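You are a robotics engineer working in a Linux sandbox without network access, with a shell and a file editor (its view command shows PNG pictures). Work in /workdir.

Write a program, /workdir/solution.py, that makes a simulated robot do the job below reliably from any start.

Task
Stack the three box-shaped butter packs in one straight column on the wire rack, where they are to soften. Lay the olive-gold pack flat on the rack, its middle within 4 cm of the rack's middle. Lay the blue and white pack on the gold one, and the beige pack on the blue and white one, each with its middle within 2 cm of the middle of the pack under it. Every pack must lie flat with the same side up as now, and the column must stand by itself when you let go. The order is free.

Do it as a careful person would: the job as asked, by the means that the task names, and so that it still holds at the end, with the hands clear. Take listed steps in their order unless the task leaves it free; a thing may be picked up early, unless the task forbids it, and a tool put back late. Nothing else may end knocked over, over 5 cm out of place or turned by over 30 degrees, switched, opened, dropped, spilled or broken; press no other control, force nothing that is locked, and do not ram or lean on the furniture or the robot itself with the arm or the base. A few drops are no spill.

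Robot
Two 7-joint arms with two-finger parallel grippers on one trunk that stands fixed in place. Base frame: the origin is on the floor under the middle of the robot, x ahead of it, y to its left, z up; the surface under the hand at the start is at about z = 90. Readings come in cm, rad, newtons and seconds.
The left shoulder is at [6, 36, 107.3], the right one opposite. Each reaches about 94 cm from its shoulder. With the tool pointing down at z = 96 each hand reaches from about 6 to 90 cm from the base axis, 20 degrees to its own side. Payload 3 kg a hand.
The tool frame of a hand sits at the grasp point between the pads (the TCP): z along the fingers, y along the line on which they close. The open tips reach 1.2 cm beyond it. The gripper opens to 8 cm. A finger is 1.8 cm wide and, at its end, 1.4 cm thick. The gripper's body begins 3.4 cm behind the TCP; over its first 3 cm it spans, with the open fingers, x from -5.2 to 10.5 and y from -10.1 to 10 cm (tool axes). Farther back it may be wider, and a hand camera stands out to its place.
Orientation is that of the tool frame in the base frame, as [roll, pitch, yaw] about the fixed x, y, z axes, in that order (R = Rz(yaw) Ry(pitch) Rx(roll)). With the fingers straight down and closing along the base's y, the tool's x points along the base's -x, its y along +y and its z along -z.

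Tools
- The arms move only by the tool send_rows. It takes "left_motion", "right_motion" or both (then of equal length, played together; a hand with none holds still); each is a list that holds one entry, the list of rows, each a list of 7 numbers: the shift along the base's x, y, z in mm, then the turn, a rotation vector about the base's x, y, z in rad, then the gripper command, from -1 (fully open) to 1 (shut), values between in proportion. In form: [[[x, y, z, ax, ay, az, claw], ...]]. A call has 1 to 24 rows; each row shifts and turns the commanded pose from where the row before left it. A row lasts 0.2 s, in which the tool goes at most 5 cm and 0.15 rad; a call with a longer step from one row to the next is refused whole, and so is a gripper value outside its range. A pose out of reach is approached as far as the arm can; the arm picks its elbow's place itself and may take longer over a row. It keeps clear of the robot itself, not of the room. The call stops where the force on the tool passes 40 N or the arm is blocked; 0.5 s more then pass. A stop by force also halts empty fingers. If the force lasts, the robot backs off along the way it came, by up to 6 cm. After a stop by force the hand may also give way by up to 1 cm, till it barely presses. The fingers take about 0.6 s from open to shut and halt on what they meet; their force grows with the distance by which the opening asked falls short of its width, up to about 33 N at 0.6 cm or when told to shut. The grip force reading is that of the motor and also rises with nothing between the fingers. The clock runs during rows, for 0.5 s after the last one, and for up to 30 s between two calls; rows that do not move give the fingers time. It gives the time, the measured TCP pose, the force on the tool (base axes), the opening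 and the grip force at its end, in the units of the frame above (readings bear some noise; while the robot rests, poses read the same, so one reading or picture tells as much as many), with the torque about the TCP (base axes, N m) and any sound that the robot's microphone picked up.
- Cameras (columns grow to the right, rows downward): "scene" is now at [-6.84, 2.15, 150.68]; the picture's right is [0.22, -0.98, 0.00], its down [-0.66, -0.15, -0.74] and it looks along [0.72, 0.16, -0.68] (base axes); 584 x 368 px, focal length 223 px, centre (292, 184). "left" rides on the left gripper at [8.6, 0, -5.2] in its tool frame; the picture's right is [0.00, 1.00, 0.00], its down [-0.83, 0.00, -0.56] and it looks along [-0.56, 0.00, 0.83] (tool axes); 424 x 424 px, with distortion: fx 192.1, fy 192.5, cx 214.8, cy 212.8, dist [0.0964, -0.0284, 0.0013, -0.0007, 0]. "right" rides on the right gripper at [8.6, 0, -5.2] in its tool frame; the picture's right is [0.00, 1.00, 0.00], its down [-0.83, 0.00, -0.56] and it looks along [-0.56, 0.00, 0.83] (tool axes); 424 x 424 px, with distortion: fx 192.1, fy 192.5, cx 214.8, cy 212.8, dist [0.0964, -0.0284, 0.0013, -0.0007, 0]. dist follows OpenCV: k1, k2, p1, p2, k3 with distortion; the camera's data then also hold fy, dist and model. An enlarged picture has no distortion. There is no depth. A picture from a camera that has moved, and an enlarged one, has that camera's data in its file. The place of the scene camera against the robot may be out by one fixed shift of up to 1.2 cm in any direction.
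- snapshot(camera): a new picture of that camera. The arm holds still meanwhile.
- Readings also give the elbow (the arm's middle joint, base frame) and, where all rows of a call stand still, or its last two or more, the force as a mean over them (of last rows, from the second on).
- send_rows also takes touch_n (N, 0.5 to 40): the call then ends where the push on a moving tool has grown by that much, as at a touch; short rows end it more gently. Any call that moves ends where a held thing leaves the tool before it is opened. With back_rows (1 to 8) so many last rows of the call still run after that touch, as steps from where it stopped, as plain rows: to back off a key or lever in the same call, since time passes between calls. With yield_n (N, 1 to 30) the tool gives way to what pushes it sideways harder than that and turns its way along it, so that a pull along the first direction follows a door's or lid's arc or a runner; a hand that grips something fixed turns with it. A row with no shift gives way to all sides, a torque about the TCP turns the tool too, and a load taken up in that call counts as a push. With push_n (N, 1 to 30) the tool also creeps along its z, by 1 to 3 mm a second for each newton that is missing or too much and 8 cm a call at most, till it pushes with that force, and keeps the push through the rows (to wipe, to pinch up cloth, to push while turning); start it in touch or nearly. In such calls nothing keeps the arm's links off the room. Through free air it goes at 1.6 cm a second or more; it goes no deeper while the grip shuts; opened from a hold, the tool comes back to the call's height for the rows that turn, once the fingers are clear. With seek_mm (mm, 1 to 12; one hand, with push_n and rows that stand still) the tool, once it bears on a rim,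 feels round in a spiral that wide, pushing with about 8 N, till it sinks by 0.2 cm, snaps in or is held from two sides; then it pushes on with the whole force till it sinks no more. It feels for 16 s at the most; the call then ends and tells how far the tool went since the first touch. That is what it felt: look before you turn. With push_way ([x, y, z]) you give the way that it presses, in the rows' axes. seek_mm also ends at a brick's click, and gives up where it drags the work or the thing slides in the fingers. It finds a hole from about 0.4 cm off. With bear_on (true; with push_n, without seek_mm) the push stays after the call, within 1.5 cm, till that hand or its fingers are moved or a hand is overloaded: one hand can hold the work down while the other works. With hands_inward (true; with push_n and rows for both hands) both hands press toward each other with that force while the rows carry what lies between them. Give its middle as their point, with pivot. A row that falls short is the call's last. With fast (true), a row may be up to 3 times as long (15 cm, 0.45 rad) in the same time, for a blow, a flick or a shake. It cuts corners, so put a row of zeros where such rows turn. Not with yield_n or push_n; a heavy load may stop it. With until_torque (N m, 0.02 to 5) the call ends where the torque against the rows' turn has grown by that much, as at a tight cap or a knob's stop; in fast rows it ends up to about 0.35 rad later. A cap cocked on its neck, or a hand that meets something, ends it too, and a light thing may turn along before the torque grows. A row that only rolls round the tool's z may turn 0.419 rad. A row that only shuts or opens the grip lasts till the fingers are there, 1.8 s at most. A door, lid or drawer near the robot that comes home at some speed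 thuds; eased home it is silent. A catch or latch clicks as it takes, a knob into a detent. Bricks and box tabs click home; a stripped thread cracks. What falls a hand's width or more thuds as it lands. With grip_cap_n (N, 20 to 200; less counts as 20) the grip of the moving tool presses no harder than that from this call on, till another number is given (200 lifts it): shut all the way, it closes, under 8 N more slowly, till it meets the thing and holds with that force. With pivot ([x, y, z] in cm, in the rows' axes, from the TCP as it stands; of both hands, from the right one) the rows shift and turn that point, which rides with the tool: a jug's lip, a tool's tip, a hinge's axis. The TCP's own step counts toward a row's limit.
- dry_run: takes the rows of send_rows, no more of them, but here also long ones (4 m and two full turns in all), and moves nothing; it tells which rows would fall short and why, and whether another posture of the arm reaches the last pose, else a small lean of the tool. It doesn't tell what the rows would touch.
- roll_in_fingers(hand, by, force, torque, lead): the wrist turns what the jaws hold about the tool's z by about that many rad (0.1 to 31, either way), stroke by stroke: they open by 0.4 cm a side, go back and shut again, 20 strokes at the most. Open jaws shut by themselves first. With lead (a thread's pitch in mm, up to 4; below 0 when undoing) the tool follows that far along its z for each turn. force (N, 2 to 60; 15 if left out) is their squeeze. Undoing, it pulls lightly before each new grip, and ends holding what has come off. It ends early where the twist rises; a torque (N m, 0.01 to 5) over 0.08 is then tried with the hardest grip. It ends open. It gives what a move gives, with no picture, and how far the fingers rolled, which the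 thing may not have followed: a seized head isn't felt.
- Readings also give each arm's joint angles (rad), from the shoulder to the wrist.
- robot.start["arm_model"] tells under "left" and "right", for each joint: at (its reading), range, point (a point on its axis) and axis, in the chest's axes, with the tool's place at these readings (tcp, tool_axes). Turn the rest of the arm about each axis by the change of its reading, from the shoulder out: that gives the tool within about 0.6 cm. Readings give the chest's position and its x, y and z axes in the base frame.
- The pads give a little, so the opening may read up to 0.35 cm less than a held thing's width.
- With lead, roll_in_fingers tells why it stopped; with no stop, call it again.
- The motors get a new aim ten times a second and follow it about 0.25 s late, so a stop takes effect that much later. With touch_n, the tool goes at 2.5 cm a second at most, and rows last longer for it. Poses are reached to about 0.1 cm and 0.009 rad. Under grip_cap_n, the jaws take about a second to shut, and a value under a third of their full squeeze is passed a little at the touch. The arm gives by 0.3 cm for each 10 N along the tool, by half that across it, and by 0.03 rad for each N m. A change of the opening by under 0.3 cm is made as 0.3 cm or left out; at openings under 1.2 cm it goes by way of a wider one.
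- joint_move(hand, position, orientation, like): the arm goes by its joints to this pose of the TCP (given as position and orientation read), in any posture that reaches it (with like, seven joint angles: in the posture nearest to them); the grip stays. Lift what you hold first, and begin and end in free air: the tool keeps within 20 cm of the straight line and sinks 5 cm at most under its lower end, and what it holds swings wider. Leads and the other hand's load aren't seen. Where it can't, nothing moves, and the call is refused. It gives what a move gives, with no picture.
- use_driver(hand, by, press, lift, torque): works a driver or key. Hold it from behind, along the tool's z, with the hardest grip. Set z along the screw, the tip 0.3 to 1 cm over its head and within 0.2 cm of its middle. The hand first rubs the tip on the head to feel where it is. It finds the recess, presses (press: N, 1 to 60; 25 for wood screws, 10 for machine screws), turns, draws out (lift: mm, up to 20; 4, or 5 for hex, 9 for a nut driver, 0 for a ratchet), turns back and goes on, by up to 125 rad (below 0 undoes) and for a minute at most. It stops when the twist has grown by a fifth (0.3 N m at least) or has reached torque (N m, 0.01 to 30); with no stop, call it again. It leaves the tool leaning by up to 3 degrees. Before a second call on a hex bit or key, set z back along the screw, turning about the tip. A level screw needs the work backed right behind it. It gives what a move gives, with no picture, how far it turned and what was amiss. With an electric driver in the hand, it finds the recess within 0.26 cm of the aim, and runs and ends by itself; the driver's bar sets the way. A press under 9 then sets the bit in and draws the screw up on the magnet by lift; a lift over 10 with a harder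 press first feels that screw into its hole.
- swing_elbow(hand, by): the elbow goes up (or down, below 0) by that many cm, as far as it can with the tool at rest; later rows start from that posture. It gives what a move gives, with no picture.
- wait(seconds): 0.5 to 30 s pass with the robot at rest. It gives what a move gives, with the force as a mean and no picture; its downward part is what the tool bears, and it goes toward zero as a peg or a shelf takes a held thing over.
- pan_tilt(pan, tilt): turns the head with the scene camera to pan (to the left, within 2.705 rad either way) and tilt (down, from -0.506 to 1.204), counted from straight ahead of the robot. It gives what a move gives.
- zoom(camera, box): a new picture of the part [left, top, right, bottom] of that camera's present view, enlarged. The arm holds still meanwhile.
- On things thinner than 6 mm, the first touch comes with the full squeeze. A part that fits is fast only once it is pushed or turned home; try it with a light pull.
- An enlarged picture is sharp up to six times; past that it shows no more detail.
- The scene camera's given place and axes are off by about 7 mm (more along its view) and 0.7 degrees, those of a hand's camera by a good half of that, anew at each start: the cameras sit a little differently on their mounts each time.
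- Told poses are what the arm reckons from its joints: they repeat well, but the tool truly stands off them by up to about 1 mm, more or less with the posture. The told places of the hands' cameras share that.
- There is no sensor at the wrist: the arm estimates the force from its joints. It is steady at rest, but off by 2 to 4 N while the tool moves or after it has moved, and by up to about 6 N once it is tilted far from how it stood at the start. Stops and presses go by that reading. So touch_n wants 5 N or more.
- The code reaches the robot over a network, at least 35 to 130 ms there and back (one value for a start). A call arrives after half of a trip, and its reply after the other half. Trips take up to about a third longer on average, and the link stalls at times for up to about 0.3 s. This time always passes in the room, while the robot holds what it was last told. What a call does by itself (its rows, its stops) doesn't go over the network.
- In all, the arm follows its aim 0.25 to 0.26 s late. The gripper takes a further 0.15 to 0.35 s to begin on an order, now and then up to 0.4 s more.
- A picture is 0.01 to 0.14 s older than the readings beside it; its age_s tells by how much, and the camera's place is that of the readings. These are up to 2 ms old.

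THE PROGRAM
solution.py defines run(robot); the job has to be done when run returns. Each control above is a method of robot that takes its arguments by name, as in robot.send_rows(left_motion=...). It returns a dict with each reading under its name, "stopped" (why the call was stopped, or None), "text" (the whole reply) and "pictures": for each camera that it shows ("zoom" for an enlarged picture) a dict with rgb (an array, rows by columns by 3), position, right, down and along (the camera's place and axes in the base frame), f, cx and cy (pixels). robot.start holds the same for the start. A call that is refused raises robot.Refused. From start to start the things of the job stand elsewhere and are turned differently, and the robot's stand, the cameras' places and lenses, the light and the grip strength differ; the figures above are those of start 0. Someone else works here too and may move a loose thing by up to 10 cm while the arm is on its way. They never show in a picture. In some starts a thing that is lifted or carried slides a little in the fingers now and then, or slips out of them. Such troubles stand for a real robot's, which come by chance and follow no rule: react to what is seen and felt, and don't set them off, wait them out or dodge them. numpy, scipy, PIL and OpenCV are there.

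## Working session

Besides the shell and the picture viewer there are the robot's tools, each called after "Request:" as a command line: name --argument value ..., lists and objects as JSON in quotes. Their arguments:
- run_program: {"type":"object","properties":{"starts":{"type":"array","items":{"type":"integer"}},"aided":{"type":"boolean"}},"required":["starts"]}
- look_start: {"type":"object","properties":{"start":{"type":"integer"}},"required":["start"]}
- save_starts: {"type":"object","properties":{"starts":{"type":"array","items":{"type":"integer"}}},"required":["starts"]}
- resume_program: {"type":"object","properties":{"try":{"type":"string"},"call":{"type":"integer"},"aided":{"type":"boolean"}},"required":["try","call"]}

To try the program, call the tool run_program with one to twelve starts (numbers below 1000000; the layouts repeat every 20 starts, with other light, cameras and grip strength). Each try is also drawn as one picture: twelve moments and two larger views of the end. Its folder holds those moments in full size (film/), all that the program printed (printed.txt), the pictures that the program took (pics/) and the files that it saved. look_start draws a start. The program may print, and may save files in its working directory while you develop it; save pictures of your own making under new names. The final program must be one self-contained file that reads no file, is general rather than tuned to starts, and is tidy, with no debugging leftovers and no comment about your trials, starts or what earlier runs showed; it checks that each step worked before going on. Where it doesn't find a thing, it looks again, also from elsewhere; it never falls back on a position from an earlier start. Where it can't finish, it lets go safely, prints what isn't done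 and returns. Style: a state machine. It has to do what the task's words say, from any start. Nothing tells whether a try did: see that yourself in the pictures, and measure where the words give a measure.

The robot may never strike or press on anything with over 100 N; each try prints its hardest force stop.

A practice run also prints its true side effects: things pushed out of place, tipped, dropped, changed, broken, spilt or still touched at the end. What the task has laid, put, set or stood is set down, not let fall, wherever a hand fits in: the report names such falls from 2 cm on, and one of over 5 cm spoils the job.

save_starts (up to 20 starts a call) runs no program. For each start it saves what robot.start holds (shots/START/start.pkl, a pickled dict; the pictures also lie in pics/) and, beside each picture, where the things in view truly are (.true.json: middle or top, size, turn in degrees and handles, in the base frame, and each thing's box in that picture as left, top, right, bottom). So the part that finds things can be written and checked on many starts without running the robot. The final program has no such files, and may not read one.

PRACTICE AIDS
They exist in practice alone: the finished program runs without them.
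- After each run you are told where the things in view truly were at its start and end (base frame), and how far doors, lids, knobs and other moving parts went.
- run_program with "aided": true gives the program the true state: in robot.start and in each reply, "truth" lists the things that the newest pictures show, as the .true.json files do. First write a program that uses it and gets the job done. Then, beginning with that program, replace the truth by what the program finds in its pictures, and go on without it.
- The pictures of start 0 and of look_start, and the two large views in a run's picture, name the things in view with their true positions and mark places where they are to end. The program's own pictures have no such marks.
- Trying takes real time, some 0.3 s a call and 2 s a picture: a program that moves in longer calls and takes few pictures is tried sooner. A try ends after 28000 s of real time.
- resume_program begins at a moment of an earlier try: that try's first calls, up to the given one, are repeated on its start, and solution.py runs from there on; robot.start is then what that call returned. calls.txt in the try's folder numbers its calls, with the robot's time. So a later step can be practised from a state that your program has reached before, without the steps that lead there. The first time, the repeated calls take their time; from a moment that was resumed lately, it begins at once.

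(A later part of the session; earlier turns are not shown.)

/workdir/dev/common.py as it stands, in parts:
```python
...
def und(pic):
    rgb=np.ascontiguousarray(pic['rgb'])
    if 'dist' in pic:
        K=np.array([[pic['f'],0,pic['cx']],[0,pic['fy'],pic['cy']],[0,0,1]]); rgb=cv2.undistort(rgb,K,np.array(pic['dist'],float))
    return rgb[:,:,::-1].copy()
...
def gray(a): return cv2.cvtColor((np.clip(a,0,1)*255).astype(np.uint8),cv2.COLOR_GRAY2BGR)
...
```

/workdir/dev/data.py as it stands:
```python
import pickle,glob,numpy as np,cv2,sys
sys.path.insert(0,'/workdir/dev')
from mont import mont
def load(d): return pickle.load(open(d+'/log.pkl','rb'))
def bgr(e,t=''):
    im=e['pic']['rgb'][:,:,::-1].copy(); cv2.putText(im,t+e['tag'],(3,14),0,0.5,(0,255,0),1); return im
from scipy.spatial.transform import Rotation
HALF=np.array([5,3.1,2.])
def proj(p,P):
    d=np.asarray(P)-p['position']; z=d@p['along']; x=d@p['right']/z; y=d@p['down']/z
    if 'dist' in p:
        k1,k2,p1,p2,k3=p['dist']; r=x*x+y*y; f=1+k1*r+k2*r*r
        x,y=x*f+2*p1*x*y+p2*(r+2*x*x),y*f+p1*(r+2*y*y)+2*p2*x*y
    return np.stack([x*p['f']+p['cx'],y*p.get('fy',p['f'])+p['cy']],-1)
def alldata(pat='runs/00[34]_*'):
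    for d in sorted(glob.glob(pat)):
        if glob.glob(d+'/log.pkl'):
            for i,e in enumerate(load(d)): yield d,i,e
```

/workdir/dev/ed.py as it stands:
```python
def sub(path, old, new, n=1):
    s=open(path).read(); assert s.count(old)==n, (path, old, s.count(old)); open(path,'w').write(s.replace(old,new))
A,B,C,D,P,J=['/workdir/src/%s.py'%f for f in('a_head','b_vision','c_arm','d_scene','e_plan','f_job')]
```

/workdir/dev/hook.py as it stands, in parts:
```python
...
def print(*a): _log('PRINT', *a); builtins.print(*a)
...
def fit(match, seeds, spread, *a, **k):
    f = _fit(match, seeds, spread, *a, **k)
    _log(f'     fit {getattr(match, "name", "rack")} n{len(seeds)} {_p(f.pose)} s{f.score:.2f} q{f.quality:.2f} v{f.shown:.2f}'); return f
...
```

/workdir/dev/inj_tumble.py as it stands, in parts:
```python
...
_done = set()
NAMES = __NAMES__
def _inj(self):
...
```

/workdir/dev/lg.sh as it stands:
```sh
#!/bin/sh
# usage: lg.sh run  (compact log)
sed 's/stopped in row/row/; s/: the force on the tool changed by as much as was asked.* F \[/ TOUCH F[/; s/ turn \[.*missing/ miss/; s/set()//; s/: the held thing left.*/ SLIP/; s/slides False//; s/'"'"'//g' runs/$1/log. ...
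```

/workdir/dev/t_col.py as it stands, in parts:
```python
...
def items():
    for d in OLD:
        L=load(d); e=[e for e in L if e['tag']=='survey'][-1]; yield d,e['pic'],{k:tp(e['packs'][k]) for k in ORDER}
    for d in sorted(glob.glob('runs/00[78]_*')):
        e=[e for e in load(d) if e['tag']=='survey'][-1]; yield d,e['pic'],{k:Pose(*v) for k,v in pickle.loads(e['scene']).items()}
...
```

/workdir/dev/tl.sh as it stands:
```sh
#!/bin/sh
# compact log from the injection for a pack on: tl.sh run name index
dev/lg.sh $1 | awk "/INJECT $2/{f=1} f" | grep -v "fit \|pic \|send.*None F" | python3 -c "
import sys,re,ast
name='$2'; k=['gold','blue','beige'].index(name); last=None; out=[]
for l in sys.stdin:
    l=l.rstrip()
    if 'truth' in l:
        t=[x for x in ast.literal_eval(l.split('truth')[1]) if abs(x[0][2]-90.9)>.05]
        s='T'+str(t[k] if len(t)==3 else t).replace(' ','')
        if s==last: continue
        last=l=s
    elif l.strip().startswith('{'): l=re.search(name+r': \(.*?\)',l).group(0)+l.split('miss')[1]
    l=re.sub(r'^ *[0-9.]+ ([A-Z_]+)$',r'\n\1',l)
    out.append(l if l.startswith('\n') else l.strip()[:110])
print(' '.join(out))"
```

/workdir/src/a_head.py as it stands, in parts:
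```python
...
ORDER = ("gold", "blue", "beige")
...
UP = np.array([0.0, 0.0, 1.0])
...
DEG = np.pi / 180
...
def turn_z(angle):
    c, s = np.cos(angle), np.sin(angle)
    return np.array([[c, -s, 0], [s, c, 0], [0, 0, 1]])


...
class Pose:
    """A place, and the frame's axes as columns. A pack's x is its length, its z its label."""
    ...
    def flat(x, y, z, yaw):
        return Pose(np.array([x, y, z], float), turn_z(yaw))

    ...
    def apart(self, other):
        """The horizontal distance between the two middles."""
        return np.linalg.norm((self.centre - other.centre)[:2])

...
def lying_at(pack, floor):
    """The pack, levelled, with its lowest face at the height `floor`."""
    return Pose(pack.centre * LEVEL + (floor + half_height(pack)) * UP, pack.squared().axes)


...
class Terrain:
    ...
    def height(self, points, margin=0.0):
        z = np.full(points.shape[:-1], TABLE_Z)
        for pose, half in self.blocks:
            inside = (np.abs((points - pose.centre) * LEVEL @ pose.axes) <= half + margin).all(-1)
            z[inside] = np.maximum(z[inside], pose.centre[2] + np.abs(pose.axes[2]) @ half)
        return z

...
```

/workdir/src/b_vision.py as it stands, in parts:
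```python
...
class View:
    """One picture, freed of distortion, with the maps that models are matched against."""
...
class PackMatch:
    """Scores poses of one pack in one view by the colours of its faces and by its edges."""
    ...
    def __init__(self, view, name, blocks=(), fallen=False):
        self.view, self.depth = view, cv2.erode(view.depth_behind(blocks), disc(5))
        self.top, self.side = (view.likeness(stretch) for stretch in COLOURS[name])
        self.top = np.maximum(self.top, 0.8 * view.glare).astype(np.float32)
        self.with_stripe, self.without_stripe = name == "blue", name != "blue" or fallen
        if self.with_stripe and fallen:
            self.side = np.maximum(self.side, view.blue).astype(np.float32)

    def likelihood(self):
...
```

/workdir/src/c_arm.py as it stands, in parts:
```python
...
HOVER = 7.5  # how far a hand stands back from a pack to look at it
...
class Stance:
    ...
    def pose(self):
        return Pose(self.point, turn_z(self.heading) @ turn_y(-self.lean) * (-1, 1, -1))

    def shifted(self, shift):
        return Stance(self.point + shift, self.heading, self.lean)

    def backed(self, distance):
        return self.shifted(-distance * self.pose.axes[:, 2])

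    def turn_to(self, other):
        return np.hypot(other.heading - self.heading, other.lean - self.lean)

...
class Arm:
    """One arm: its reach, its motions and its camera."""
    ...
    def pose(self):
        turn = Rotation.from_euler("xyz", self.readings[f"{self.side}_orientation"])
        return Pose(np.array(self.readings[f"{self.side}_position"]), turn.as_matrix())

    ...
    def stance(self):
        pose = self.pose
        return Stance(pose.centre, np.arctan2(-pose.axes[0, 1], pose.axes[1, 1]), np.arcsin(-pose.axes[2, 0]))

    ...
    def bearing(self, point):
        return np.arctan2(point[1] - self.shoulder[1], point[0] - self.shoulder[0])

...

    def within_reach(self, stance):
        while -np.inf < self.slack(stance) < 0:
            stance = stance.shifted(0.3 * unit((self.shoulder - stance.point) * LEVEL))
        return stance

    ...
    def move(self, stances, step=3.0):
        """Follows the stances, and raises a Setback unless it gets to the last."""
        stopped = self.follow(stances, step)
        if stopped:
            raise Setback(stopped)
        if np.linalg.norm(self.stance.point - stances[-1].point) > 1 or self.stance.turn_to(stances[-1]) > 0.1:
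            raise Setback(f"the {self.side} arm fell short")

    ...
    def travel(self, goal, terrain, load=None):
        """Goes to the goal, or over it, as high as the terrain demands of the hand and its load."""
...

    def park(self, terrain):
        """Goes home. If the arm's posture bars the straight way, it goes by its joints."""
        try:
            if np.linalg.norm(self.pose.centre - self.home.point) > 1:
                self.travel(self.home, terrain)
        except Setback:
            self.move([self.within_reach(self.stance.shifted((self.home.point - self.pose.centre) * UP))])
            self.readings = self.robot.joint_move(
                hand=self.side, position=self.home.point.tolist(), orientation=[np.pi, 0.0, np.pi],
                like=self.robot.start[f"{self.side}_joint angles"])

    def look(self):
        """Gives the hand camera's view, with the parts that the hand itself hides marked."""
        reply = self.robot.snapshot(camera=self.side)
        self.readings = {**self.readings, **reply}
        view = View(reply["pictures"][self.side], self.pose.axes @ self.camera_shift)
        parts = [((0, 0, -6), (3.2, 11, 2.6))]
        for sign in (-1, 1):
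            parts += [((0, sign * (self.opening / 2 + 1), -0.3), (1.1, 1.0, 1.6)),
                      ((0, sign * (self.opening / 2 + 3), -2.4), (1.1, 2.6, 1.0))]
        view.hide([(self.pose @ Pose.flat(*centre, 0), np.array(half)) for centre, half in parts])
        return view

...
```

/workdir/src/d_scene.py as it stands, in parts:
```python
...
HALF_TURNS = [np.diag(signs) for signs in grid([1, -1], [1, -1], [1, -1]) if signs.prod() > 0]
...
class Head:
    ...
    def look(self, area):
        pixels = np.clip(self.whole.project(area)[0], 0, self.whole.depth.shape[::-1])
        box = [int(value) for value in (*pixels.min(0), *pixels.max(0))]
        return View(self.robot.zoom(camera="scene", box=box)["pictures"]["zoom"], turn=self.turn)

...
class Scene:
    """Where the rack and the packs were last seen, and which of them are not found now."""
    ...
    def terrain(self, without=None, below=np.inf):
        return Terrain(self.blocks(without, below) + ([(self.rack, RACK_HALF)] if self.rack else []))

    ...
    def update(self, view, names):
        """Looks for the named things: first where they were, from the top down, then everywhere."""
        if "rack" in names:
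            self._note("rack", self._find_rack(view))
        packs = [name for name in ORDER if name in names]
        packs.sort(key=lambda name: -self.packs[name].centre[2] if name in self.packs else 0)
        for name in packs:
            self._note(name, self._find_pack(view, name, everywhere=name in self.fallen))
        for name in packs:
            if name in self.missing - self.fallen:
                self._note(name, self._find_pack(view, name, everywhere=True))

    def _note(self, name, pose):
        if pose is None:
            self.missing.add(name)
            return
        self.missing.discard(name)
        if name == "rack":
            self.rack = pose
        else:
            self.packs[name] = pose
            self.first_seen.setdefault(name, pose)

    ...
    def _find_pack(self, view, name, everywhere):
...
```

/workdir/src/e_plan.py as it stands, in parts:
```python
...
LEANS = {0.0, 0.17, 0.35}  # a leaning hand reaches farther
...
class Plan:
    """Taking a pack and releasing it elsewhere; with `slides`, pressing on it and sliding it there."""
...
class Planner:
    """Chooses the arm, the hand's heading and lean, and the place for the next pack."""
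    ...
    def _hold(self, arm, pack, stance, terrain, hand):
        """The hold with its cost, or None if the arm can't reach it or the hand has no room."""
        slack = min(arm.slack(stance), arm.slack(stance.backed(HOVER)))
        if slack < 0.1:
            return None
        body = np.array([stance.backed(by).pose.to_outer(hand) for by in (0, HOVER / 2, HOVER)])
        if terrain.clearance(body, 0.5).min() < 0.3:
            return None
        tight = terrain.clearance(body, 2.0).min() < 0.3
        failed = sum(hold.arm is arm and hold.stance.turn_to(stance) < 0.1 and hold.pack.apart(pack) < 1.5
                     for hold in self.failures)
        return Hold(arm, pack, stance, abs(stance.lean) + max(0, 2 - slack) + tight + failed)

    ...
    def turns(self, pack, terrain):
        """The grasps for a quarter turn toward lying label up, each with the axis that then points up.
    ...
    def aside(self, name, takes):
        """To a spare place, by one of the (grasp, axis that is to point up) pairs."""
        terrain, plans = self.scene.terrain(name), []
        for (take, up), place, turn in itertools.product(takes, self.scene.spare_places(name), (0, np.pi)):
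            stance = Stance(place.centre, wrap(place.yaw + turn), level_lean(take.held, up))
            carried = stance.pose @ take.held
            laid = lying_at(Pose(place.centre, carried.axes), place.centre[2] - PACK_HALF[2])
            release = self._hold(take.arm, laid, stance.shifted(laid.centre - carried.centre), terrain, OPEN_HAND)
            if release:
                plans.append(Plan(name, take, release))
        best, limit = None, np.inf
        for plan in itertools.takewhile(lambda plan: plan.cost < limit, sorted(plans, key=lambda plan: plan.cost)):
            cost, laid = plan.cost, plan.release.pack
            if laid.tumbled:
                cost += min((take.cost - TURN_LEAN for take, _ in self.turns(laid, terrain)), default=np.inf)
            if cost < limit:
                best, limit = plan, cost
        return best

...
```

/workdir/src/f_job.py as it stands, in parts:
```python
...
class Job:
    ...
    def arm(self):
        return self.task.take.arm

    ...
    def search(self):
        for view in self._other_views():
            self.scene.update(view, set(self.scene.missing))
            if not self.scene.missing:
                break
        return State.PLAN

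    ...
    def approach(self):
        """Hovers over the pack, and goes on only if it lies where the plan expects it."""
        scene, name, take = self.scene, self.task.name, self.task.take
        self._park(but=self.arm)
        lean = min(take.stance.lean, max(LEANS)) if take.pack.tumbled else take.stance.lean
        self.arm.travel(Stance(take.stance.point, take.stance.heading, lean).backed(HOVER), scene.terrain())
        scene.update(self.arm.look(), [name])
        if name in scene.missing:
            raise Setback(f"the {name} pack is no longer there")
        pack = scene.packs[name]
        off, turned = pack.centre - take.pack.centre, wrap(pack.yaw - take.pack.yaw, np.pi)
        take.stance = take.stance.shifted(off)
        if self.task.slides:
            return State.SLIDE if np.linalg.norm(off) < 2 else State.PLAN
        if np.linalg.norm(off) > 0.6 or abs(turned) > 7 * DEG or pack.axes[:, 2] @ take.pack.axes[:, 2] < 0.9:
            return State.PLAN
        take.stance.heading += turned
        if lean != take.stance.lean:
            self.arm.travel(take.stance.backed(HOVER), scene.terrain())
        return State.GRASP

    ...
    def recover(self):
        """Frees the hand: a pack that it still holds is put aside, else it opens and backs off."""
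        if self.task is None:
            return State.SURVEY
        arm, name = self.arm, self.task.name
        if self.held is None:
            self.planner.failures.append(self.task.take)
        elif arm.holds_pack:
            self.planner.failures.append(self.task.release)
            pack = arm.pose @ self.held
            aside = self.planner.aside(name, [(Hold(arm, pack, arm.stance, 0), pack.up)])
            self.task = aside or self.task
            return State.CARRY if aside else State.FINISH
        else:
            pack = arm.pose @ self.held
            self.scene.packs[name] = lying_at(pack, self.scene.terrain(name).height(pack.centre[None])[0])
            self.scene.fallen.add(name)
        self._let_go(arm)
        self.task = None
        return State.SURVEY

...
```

```bash
cd /workdir && grep -m3 -A1 SHORT runs/020_start112/log.txt | cut -c1-330; echo; dev/tl.sh 020_start103 beige | grep "^SURVEY\|^PLAN\|^APPR\|^INSP\|^REC" | head -13 | cut -c1-130; echo; dev/tl.sh 020_start110 beige | grep "^SURVEY\|^PLAN\|^APPR\|^INSP\|^REC" | head -26 | cut -c1-250; grep -m2 -A1 SHORT runs/020_start110/log.txt | cut -c1-250; grep -c joint_move runs/020_start11*/calls.txt
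```

```text
    SHORT [60.8,-12.3,97.8 h-120 l-45] for [48.0,37.0,116.0 h0 l0] [1.293, 1.023, -0.724, 1.026, -0.15, 1.468, -1.276]
    text clock: 224.2 left_position: [60.84, -12.26, 97.78] left_orientation: [3.142, -0.784, 1.048] left_ft_force: [0.9, 0.8, -1.8] left_moment: [0.06, -0.01, 0.04] left_opening: 7.98 left_grip_force: 0.0 left_joint angles: [1.293, 1.023, -0.724, 1.026, -0.15, 1.468, -1.276] left_elbow: [19.49, 8.51, 118.5]
--
    SHORT [60.8,-12.3,97.8 h-120 l-45] for [59.9,-11.5,116.0 h-120 l-45] [1.293, 1.023, -0.724, 1.026, -0.15, 1.468, -1.276]
    text clock: 224.9 left_position: [60.84, -12.26, 97.78] left_orientation: [3.142, -0.784, 1.048] left_ft_force: [0.9, 0.9, -1.8] left_moment: [0.05, -0.02, 0.03] left_opening: 7.98 left_grip_force: 0.1 left_joint angles: [1.293, 1.023, -0.724, 1.026, -0.15, 1.468, -1.276] left_elbow: [19.49, 8.51, 118.5]
--
    SHORT [60.8,-12.3,97.8 h-120 l-45] for [48.0,37.0,116.0 h0 l0] [1.293, 1.023, -0.724, 1.026, -0.15, 1.468, -1.276]
    text clock: 227.2 left_position: [60.84, -12.26, 97.78] left_orientation: [3.142, -0.784, 1.048] left_ft_force: [0.8, 0.8, -1.9] left_moment: [0.07, -0.03, 0.05] left_opening: 7.98 left_grip_force: 0.0 left_joint angles: [1.293, 1.023, -0.724, 1.026, -0.15, 1.468, -1.276] left_elbow: [19.49, 8.51, 118.5]

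RECOVER T([64.7,-10.9,92.0],89.0,180) 
SURVEY print 0.02 beige: (64.5,-11.1,92.0 y-93 t0 UP-z) 
PLAN beige right [64.5,-11.1,92.3 h87 l0] -> [69.0,-10.0,92.3 h90 l0] onto None  cost 0.60 
APPROACH print 0.05 beige: (64.7,-11.3,92.0 y-89 t0 UP-z) 
SURVEY print 0.02 beige: (68.8,-9.8,92.0 y-92 t0 UP-z) 
PLAN beige right [68.8,-9.8,92.3 h88 l0] -> [69.0,-10.0,92.3 h90 l0] onto None  cost 0.58 
APPROACH print 0.04 beige: (69.1,-10.0,92.0 y-90 t0 UP-z) 
SURVEY print 0.02 beige: (68.7,-9.8,92.0 y-91 t0 UP-z) 
PLAN beige right [68.7,-9.8,92.3 h89 l0] -> [69.0,-10.0,92.3 h90 l0] onto None  cost 0.58 
APPROACH print 0.04 beige: (69.0,-10.1,92.0 y-90 t0 UP-z) 
SURVEY print 0.02 beige: (68.7,-9.8,92.0 y-92 t0 UP-z) 
PLAN beige right [68.7,-9.8,92.3 h88 l0] -> [69.0,-10.0,92.3 h90 l0] onto None  cost 0.58 
APPROACH print 0.04 beige: (69.0,-10.1,92.0 y-90 t0 UP-z) 

RECOVER T([76.7,3.2,93.8],-114.0,180) 
SURVEY print 0.08 beige: (76.9,3.6,93.8 y-113 t0 UP-z) 
PLAN beige right [76.9,3.6,95.2 h67 l20] -> [77.0,-10.0,93.4 h90 l20] onto None  cost 1.62 
APPROACH print 0.04 beige: (76.6,3.5,93.8 y-114 t0 UP-z) 
SURVEY print 0.03 beige: (77.3,-10.0,92.0 y-91 t0 UP-z) 
PLAN beige right [77.2,-13.2,92.2 h-91 l-45] -> [70.9,-9.8,98.2 h-60 l45] onto None  cost 2.78 
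APPROACH print 0.06 beige: (77.3,-10.7,92.0 y-91 t0 UP-z) 
PLAN beige right [77.2,-13.9,92.2 h-91 l-45] -> [70.9,-9.8,98.2 h-60 l45] onto None  cost 2.24 
APPROACH print 0.06 beige: (77.3,-10.6,92.0 y-91 t0 UP-z) 
SURVEY print 0.03 beige: (71.1,-9.6,95.0 y-60 t0 UP-x) 
PLAN beige right [71.2,-9.8,98.2 h120 l45] -> [54.0,-6.8,92.2 h90 l-45] onto None  cost 2.88 
APPROACH print 0.41 beige: (66.6,-3.2,93.8 y-149 t0) 
PLAN beige left [66.6,-3.2,94.4 h31 l10] -> [68.0,14.5,102.4 h68 l10] onto blue  cost 1.28 
APPROACH beige: (71.6,-10.1,95.0 y-61 t0 UP+x) 
PLAN beige left [71.5,-10.0,98.2 h-61 l45] -> [56.4,-12.8,92.2 h-120 l-45] onto None  cost 2.56 
APPROACH print 0.06 beige: (70.7,-10.4,95.0 y119 t0 UP+x) 
PLAN beige right [70.8,-10.6,98.2 h119 l45] -> [54.0,-6.8,92.2 h90 l-45] onto None  cost 2.86 
APPROACH print 0.4 beige: (66.2,-1.5,92.7 y-156 t8) 
PLAN beige right [66.2,-1.5,93.7 h24 l20] -> [68.0,14.5,102.6 h68 l15] onto blue  cost 2.36 
APPROACH print 0.18 beige: (69.7,2.1,94.6 y-22 t18 UP+y) 
PLAN beige right [69.7,2.1,97.1 h-22 l0] -> [59.3,-9.6,95.5 h-30 l18] onto None  cost 0.75 
APPROACH SHORT [67.9,0.7,105.0 h-8 l6] for [69.7,2.1,105.0 h-22 l0] [2.857, -1.168, -1.597, 1.342, -1.271, 1.597, 1.197 text clock: 260.6 left_position: [48.0, 36.92, 115.99] left_orientation: [-3.142, 0.004, 3.138] left_ft_force: PRINT approach: the
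RECOVER 
SURVEY print 0.03 beige: (71.1,-9.6,95.0 y120 t0 UP+x) 
PLAN beige right [71.2,-9.8,98.2 h120 l45] -> [54.0,-6.8,92.2 h90 l-45] onto None  cost 2.88 
APPROACH print 0.33 beige: (66.0,-2.2,93.1 y24 t11) 
    SHORT [67.9,0.7,105.0 h-8 l6] for [69.7,2.1,105.0 h-22 l0] [2.857, -1.168, -1.597, 1.342, -1.271, 1.597, 1.197]
    text clock: 260.6 left_position: [48.0, 36.92, 115.99] left_orientation: [-3.142, 0.004, 3.138] left_ft_force: [0.9, 2.1, -1.5] left_moment: [-0.08, 0.08, -0.03] left_opening: 7.99 left_grip_force: 0.1 left_joint angles: [-0.693, -0.532, 0.555, 2
--
    SHORT [72.3,0.8,108.3 h29 l13] for [65.9,3.6,114.0 h33 l0] [2.861, -1.187, -1.566, 1.251, -1.318, 1.489, 0.485]
    text clock: 371.6 left_position: [48.01, 37.0, 115.98] left_orientation: [3.138, 0.002, 3.138] left_ft_force: [0.7, 1.5, -1.3] left_moment: [-0.07, 0.13, -0.1] left_opening: 7.99 left_grip_force: 0.1 left_joint angles: [-1.895, 0.887, 2.22, 2.241
runs/020_start110/calls.txt:0
runs/020_start112/calls.txt:0
```

```bash
cd /workdir && cat > dev/t_dbg.py <<'E'
from common import *
import re
# joint drift in ordinary runs
for pat in('runs/00[89]_*','runs/016_*','runs/020_*'):
    J=np.array([[e['r'][s][s+'_joint angles'] for s in('left','right')] for d in glob.glob(pat) for e in load(d) if e['r']])
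    print(pat,'max|q|',np.abs(J).max(0))
# planning in 103
class R: start=pickle.load(open('shots/3/start.pkl','rb'))
arms=[Arm(R,s) for s in('left','right')]
L=load('runs/020_start103'); e=L[40]; T={k:Pose(*v) for k,v in pickle.loads(e['scene']).items()}
s=Scene(); s.rack=T.pop('rack'); s.packs=T; s.missing=set(); s.first_seen={k:Pose.flat(x,-10,92,np.pi/2) for k,x in zip(ORDER,(46,59,72))}
p=Planner(s,arms); t=s.terrain('beige'); print(T['beige'].centre,T['beige'].up)
for yaw in(88,90,92):
  for x,y in((68.7,-9.8),(69,-10)):
    pk=Pose(np.array([x,y,92]),turn_z(yaw*DEG)@HALF_TURNS[1]); tu=p.turns(pk,t)
    print(yaw,x,[(h.arm.side,round(h.stance.heading/DEG),round(h.cost,2)) for h,u in tu], p.aside('beige',tu) is not None)
# picture in 110
L=load('runs/020_start110'); log=open('runs/020_start110/log.txt').read()
m=re.search(r'pic (\d+)\n((?:.*fit.*\n|.*print.*\n)*?) *print 0.41',log); i=int(m.group(1)); print('\n'.join(m.group(2).split('\n')[:1]))
v=View(L[i]['pic'],L[i]['shift'],L[i]['turn']); pm=PackMatch(v,'beige',(),True)
cv2.imwrite('dev/o.png',np.hstack([und(L[i]['pic']),gray(pm.top),gray(pm.side),gray(v.contrast[...,2]/3-1)]))
E
OMP_NUM_THREADS=1 python3 dev/t_dbg.py; grep -n "send_rows" runs/020_start112/calls.txt | awk '$2>221 && $2<226'
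```

```text
runs/00[89]_* max|q| [[0.63 1.05 0.66 2.3  0.39 1.36 1.75]
 [0.78 1.07 0.41 2.46 0.55 1.35 1.49]]
runs/016_* max|q| [[0.58 1.03 0.54 2.3  0.41 1.4  1.69]
 [0.68 1.1  0.3  2.3  0.39 1.33 1.46]]
runs/020_* max|q| [[2.1  1.57 2.57 3.03 1.43 2.25 2.06]
 [2.83 1.41 2.05 2.77 1.48 2.08 2.05]]
[ 69.06 -10.06  92.  ] [-0. -0. -1.]
88 68.7 [] False
88 69 [] False
90 68.7 [] False
90 69 [('right', -90, np.float64(0.79))] True
92 68.7 [('right', -88, np.float64(0.79))] True
92 69 [('right', -88, np.float64(0.79))] True
     fit beige n1 (70.5,-9.6,95.0 y-61 t0 UP-x) s0.59 q0.61 v1.00
93:93 221.1 s send_rows
94:94 222.1 s send_rows
95:95 223.4 s send_rows
96:96 224.2 s send_rows
97:97 224.9 s send_rows
98:98 225.7 s send_rows
```

View /workdir/dev/o.png

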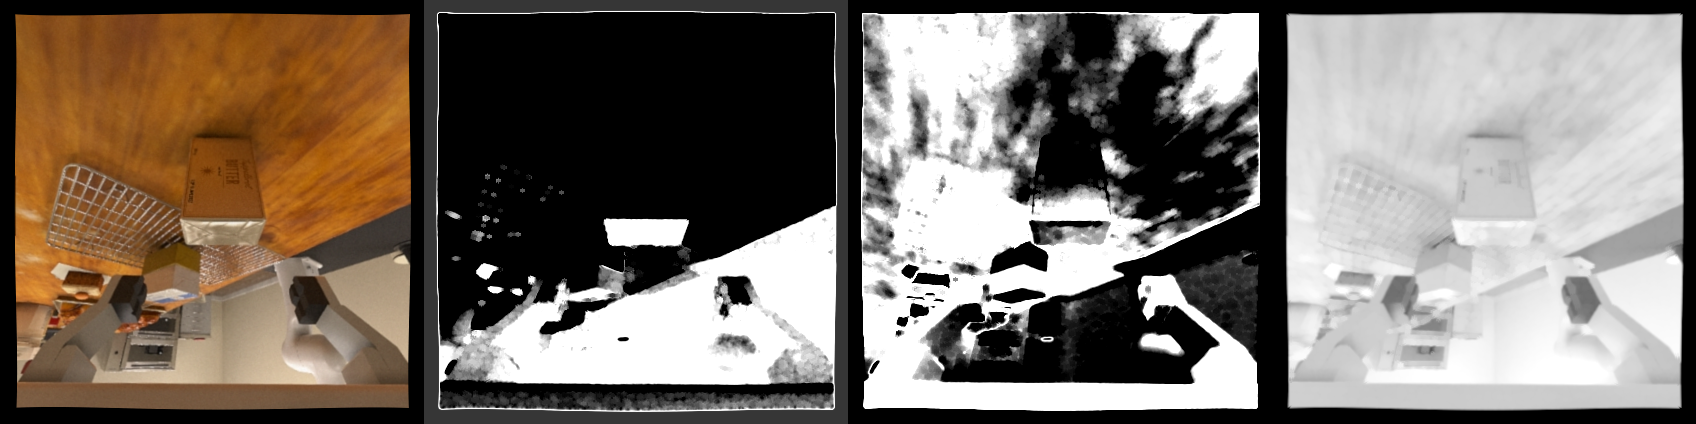

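```bash
cd /workdir && cat > solution.py <<'E'
def show(t, r):
    print(t, r['left_position'], r['left_elbow'], r['left_joint angles'], r['stopped'], '|', r['text'].split('head pan')[-1][-230:].replace('\n', ' '))
def run(robot):
    up = [[[0, 0, 30, 0, 0, 0, -1]] * 4]
    show('up', robot.send_rows(left_motion=up))
    print('dry', robot.dry_run(left_motion=up)['text'][-300:])
    show('elbow', robot.swing_elbow(hand='left', by=15))
    show('up', robot.send_rows(left_motion=up))
E
```

```text
(no output)
```

Request:
resume_program --try "020_start112" --call 95

```text
start 112: the program ran to its end; ended at 226 s after 4 calls; force stops 0; side effects: none; picture: runs/021_start112/film.png
truly, at the start (base frame, cm): butter pack middle [51.0, -10.0, 92.0], turned -90.0 degrees; cooling rack top [70.9, 15.5, 91.8], turned -7.0 degrees; butter pack middle [64.0, -10.0, 92.0], turned -90.0 degrees; butter pack middle [77.0, -10.0, 92.0], turned -90.0 degrees; cooling rack middle [70.9, 15.5, 90.9], turned -7.0 degrees; clear cake box middle [55.2, 41.2, 91.8], turned -60.0 degrees; cake box lid middle [69.1, 49.2, 94.3], turned to 162.0 degrees (shut 0.0, open 162.0); pumpkin cake middle [82.3, 45.3, 92.5]
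truly, at the end (base frame, cm): butter pack middle [70.2, 16.0, 93.8], turned -110.0 degrees; cooling rack top [70.9, 15.5, 91.8], turned -7.0 degrees; butter pack middle [70.4, 16.1, 97.8], turned -110.0 degrees; butter pack middle [64.7, -5.5, 92.0], turned -120.0 degrees; cooling rack middle [70.9, 15.5, 90.9], turned -7.0 degrees
truly, parts that move: cake box lid turns from 0 (shut) to 162 (open) degrees: 162 at the start, 162 to 162 on the way, 162 at the end
up [60.82, -12.27, 97.78] [19.51, 8.51, 118.49] [1.293, 1.023, -0.724, 1.026, -0.15, 1.468, -1.276] None | , tilt: [0.08, 0.679]
dry left hand would fall short: row 1, 2, 3, 4 (row 1: the arm would meet the other arm; short by 3.0 cm and 0.0 rad; no clear posture reaches the last pose from here; it does with the tool turned by [-0.227, -0.017, -0.14] rad about the base axes)
elbow [60.82, -12.27, 97.78] [19.51, 8.51, 118.49] [1.293, 1.023, -0.724, 1.026, -0.15, 1.468, -1.276] None | , tilt: [0.08, 0.679]
up [60.82, -12.27, 97.78] [19.51, 8.51, 118.49] [1.293, 1.023, -0.724, 1.026, -0.15, 1.468, -1.276] None | , tilt: [0.08, 0.679]
```

```bash
cd /workdir && python3 - <<'E'
exec(open('dev/ed.py').read())
s=open(C).read()
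a=s.index('    def park(self, terrain):'); b=s.index('    def look(self):')
s=s[:a]+'''    def park(self, terrain):
        """Goes home, by its joints if they have wound so far that they bar the straight way."""
        joints = f"{self.side}_joint angles"
        if np.linalg.norm(self.pose.centre - self.home.point) < 1:
            return
        try:
            self.travel(self.home, terrain)
            if np.abs(np.subtract(self.readings[joints], self.robot.start[joints])).max() < 1.2:
                return
        except Setback:
            self.move([self.within_reach(self.stance.shifted((self.home.point - self.pose.centre) * UP))])
        self.readings = self.robot.joint_move(hand=self.side, position=self.home.point.tolist(),
                                              orientation=[np.pi, 0.0, np.pi], like=self.robot.start[joints])

'''+s[b:]
open(C,'w').write(s)
sub(C,'''    def within_reach(self, stance):''','''    def strain(self, stance):
        """How awkward a stance is, by a hand twisted far round or a wrist close to the other arm."""
        twist = abs(stance.heading - self.bearing(stance.point))
        across = -np.sign(self.shoulder[1]) * stance.backed(self.wrist_back + HOVER).point[1]
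        return max(0, twist / DEG - 95) / 15 + max(0, across - 16) / 4

    def within_reach(self, stance):''')
sub(P,"abs(stance.lean) + max(0, 2 - slack) + tight + failed)","abs(stance.lean) + max(0, 2 - slack) + arm.strain(stance) + tight + failed)")
sub(B,'''        if self.with_stripe and fallen:
            self.side = np.maximum(self.side, view.blue).astype(np.float32)
''','''        if fallen:  # a broad face on edge shows its print, or mirrors the table
            self.side = np.maximum(self.side, 0.7)
''')
sub(D,"everywhere=name in self.fallen))","everywhere=name in self.fallen & self.missing))")
sub(D,'''        for name in packs:
            self._note(name, self._find_pack(view, name, everywhere=name in self.fallen & self.missing))
        for name in packs:
            if name in self.missing - self.fallen:
''','''        for name in packs:
            if name not in self.fallen & self.missing:
                self._note(name, self._find_pack(view, name, everywhere=False))
        for name in packs:
            if name in self.missing:
''')
sub(D,'''    def _note(self, name, pose):''','''    def note_fall(self, name, pose):
        """Notes that the pack fell from this pose, so that it has to be sought afresh."""
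        self.packs[name] = lying_at(pose, self.terrain(name).height(pose.centre[None])[0])
        self.fallen.add(name)
        self.missing.add(name)

    def _note(self, name, pose):''')
sub(J,'''            pack = arm.pose @ self.held
            self.scene.packs[name] = lying_at(pack, self.scene.terrain(name).height(pack.centre[None])[0])
            self.scene.fallen.add(name)
''','''            self.scene.note_fall(name, arm.pose @ self.held)
''')
sub(J,'''        lean = min(take.stance.lean, max(LEANS)) if take.pack.tumbled else take.stance.lean
''','''        lean = min(take.stance.lean, 0.1) if take.pack.up[0] else take.stance.lean
''')
sub(P,'''            if release:
                plans.append(Plan(name, take, release))
''','''            if release and (laid.apart(take.pack) > 3 or release.stance.turn_to(take.stance) > 0.3):
                plans.append(Plan(name, take, release))
''')
E
sed "s/__NAMES__/lambda seed: (('gold','beige'),('blue','beige'),('gold','blue'))[seed%3]/" dev/inj_tumble.py > dev/inj_now.py; dev/build.sh dev/hook.py dev/inj_now.py; python3 -c "
import re
s=open('src/d_scene.py').read(); print(s[s.index('    def _find_pack'):s.index('    def _with_label')])"
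```

```text
1391 solution.py
    def _find_pack(self, view, name, everywhere):
        others, last = self.blocks(name), self.packs.get(name)
        match = self.match(view, name, others)

        def merit(found):
            moved = found.pose.apart(last) if last else 16
            clash = any((np.abs(pose.to_inner(found.pose.centre)) < half + 1).all() for pose, half in others)
            return found.quality - 0.006 * moved - 2 * max(0, 0.33 - found.shown) - clash

        lies = LIES if name in self.fallen else LIES[:1]
        fits = [fit(match, [last], (3, 3, 0, 0, 0, 0.15))] if last else []
        if everywhere:
            floors = {TABLE_Z} | ({round(last.centre[2] - half_height(last), 1)} if last else set())
            fits += [found for floor in floors for lie in lies for found in search(match, floor, lie)]
            stacked = [pose.shifted(side * 2 * half[2] * UP) for pose, half in others for side in (-1, 1)]
            fits += [fit(match, [seed], (3, 3, 0, 0, 0, 0.4)) for seed in stacked if seed.centre[2] > TABLE_Z + 1]
        fits = [self._settle(match, name, found) for found in sorted(fits, key=merit)[-1 - 2 * len(lies):]]
        best = max(fits, key=merit, default=None)
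        if not best or merit(best) < (FAIR_FIT if everywhere else GOOD_FIT):
            return None
        if name in self.fallen:
            return self._with_label(match, name, best.pose)
        if self.labels.get(name) is None:
            self.labels[name] = match.print_on(best.pose)
        return best.pose
```

Request:
run_program --starts '[110,112,103]' --aided true

```text
start 110: the program ran to its end; ended at 228 s after 119 calls; force stops 0; side effects: none; picture: runs/022_start110/film.png
truly, at the start (base frame, cm): butter pack middle [51.0, -10.0, 92.0], turned -90.0 degrees; cooling rack top [67.5, 13.6, 91.8], turned 169.0 degrees; butter pack middle [64.0, -10.0, 92.0], turned -90.0 degrees; butter pack middle [77.0, -10.0, 92.0], turned -90.0 degrees; cooling rack middle [67.5, 13.6, 90.9], turned 169.0 degrees; clear cake box middle [55.2, 41.2, 91.8], turned -60.0 degrees; cake box lid middle [69.1, 49.2, 94.3], turned to 162.0 degrees (shut 0.0, open 162.0); pumpkin cake middle [82.3, 45.3, 92.5]
truly, at the end (base frame, cm): butter pack middle [67.4, 14.1, 93.8], turned -100.0 degrees; cooling rack top [67.5, 13.6, 91.8], turned 169.0 degrees; butter pack middle [67.4, 14.2, 97.8], turned -101.0 degrees; butter pack middle [67.4, 14.0, 101.8], turned -100.0 degrees; clear cake box middle [55.2, 41.2, 91.8], turned -60.0 degrees; cake box lid middle [69.1, 49.2, 94.3], turned to 162.0 degrees (shut 0.0, open 162.0); cooling rack middle [67.5, 13.6, 90.9], turned 169.0 degrees; pumpkin cake middle [82.3, 45.3, 92.5]; paper square middle [83.3, 47.0, 90.1], its own corners [[78.4, 55.8, 90.0], [74.0, 43.9, 90.0], [88.7, 37.8, 90.0], [89.0, 51.7, 90.5]], 100% lying open
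truly, parts that move: cake box lid turns from 0 (shut) to 162 (open) degrees: 162 at the start, 162 to 162 on the way, 162 at the end
The gold pack is set down at x = 67.3, y = 13.7.
carry: injected drop
grasp: the blue pack is not squarely between the fingers
The blue pack is set down at x = 67.3, y = 13.8.
carry: injected drop
The beige pack is set down at x = 66.0, y = -10.1.
The beige pack is set down at x = 54.0, y = -6.0.
The beige pack is set down at x = 67.4, y = 14.3.
The column stands on the rack.

start 112: the program ran to its end; ended at 264 s after 132 calls; force stops 0; side effects: none; picture: runs/022_start112/film.png
truly, at the start (base frame, cm): butter pack middle [51.0, -10.0, 92.0], turned -90.0 degrees; cooling rack top [70.9, 15.5, 91.8], turned -7.0 degrees; butter pack middle [64.0, -10.0, 92.0], turned -90.0 degrees; butter pack middle [77.0, -10.0, 92.0], turned -90.0 degrees; cooling rack middle [70.9, 15.5, 90.9], turned -7.0 degrees; clear cake box middle [55.2, 41.2, 91.8], turned -60.0 degrees; cake box lid middle [69.1, 49.2, 94.3], turned to 162.0 degrees (shut 0.0, open 162.0); pumpkin cake middle [82.3, 45.3, 92.5]
truly, at the end (base frame, cm): butter pack middle [70.1, 15.9, 93.8], turned -111.0 degrees; butter pack middle [70.1, 16.1, 97.8], turned -113.0 degrees; butter pack middle [69.9, 15.8, 101.8], turned -112.0 degrees; clear cake box middle [55.2, 41.2, 91.8], turned -60.0 degrees; cake box lid middle [69.1, 49.2, 94.3], turned to 162.0 degrees (shut 0.0, open 162.0); cooling rack middle [70.9, 15.5, 90.9], turned -7.0 degrees; pumpkin cake middle [82.3, 45.3, 92.5]; paper square middle [83.3, 47.0, 90.1], its own corners [[78.4, 55.8, 90.0], [74.0, 43.9, 90.0], [88.7, 37.8, 90.0], [89.0, 51.7, 90.5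]], 100% lying open
truly, parts that move: cake box lid turns from 0 (shut) to 162 (open) degrees: 162 at the start, 162 to 162 on the way, 162 at the end
The gold pack is set down at x = 70.3, y = 16.4.
carry: injected drop
plan: the measurements do not settle
The blue pack is set down at x = 70.3, y = 16.6.
carry: injected drop
The beige pack is set down at x = 68.0, y = -9.1.
The beige pack is set down at x = 54.0, y = -5.0.
The beige pack is set down at x = 69.8, y = 15.4.
The column stands on the rack.

start 103: the program ran to its end; ended at 266 s after 133 calls; force stops 0; side effects: none; picture: runs/022_start103/film.png
truly, at the start (base frame, cm): butter pack middle [46.0, -10.0, 92.0], turned -90.0 degrees; cooling rack top [63.6, 11.0, 91.8], turned 5.0 degrees; butter pack middle [59.0, -10.0, 92.0], turned -90.0 degrees; butter pack middle [72.0, -10.0, 92.0], turned -90.0 degrees; cooling rack middle [63.6, 11.0, 90.9], turned 5.0 degrees; clear cake box middle [50.2, 41.2, 91.8], turned -60.0 degrees
truly, at the end (base frame, cm): butter pack middle [62.0, 10.3, 93.8], turned -91.0 degrees; cooling rack top [63.6, 11.0, 91.8], turned 5.0 degrees; butter pack middle [62.1, 10.3, 97.8], turned -91.0 degrees; butter pack middle [62.1, 10.2, 101.8], turned -90.0 degrees; clear cake box middle [50.2, 41.2, 91.8], turned -60.0 degrees; cake box lid middle [64.0, 49.2, 94.3], turned to 162.0 degrees (shut 0.0, open 162.0); pumpkin cake middle [77.3, 45.3, 92.5]; cooling rack middle [63.6, 11.0, 90.9], turned 5.0 degrees; paper square middle [78.2, 47.1, 90.1], its own corners [[73.4, 55.8, 90.0], [69.0, 43.9, 90.0], [83.7, 37.8, 90.0], [84.0, 51.8, 90.5]], 100% lying open
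truly, parts that move: cake box lid turns from 0 (shut) to 162 (open) degrees: 162 at the start, 162 to 162 on the way, 162 at the end
carry: injected drop
The gold pack is set down at x = 62.0, y = 10.3.
The blue pack is set down at x = 62.1, y = 9.9.
carry: injected drop
The beige pack is set down at x = 71.0, y = -10.0.
The beige pack is set down at x = 45.9, y = -10.1.
The beige pack is set down at x = 71.0, y = -10.0.
The beige pack is set down at x = 63.0, y = -9.9.
The beige pack is set down at x = 62.1, y = 9.7.
The column stands on the rack.
```

```bash
cd /workdir && dev/tl.sh 022_start112 blue | awk '/INJECT beige/{exit} {print}' | head -20 | cut -c1-140; echo; dev/tl.sh 022_start110 blue | head -9 | cut -c1-140;  dev/lg.sh 022_start110 | grep -B2 "not squarely" | cut -c1-100; dev/lg.sh 022_start112 | awk '/INJECT blue/{f=1} f' | awk '/APPROACH/{n++} n==2' | grep "fit blue n1 " | head -12
```

```text
INJECT blue 13.5 [66.8,3.9,109.4 h-100 l0] PRINT carry: injected drop 
RECOVER T([70.0,-0.2,93.2],-97.0,14) 
SURVEY print 0.1 blue: (67.5,1.2,94.8 y-101 t25 UP+y) 
PLAN blue left [67.3,4.0,96.8 h79 l-45] -> [62.6,-9.0,98.2 h30 l30] onto None  cost 4.29 
APPROACH blue: (69.4,-0.2,93.1 y-102 t0 UP+y) 
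PLAN blue right [69.4,-0.2,94.8 h78 l10] -> [64.0,-9.0,94.8 h90 l10] onto None  cost 1.12 
APPROACH blue: (69.5,-1.4,93.7 y-106 t7 UP+y) 
PLAN blue left [70.3,1.6,95.3 h74 l-45] -> [63.7,-4.9,98.2 h0 l39] onto None  cost 3.26 
APPROACH blue: (69.3,0.2,93.9 y-96 t9 UP+y) 
PLAN blue left [69.3,0.2,95.3 h-96 l0] -> [64.0,-8.8,94.5 h-90 l9] onto None  cost 0.72 
APPROACH blue: (69.2,3.9,94.8 y-98 t21 UP+y) 
PLAN blue left [69.2,3.9,96.2 h-98 l0] -> [62.0,-8.6,94.4 h-90 l18] onto None  cost 0.65 
APPROACH blue: (69.8,2.9,94.6 y-95 t19 UP+y) 
PLAN blue left [69.8,2.9,96.0 h-95 l0] -> [64.0,-8.5,94.4 h-90 l19] onto None  cost 0.66 
APPROACH blue: (69.9,4.6,94.4 y-105 t16 UP+y) PRINT plan: the measurements do not settle 
RECOVER 
SURVEY print 0.1 blue: (67.5,1.1,94.8 y-101 t25 UP+y) 
PLAN blue left [67.4,3.9,96.8 h79 l-45] -> [63.6,-5.0,98.2 h30 l30] onto None  cost 4.25 
APPROACH blue: (69.4,-0.2,93.1 y-102 t0 UP+y) 
PLAN blue left [69.4,-0.2,94.5 h-102 l0] -> [64.0,-9.0,94.5 h-90 l0] onto None  cost 1.63 

INJECT blue 15.5 [65.1,-0.9,104.8 h-94 l-49] PRINT carry: injected drop 
RECOVER T([65.4,3.1,93.8],-96.0,0) 
SURVEY print 0.87 blue: (65.8,3.3,93.8 y84 t0) 
PLAN blue left [65.8,3.3,94.1 h-96 l0] -> [67.8,14.4,98.1 h-101 l0] onto gold  cost 0.75 
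APPROACH print 1.15 blue: (65.1,2.9,93.8 y85 t0) 
PLAN blue left [65.1,2.9,94.1 h-95 l0] -> [67.8,14.4,98.1 h-101 l0] onto gold  cost 0.23 
APPROACH print 1.2 blue: (65.1,2.8,93.8 y85 t0) 
GRASP PRINT grasp: the blue pack is not squarely between the fingers 
RECOVER 
   pic 15
     fit blue n1 (63.7,1.1,91.9 y86 t0) s0.62 q0.71 v0.77
PRINT grasp: the blue pack is not squarely between the fingers
     fit blue n1 (69.7,-1.3,93.1 y-108 t0 UP+y) s0.64 q0.68 v1.00
     fit blue n1 (68.6,-2.5,94.9 y-92 t0 UP+y) s0.64 q0.68 v1.00
     fit blue n1 (69.5,-1.4,93.7 y-106 t7 UP+y) s0.67 q0.73 v1.00
```

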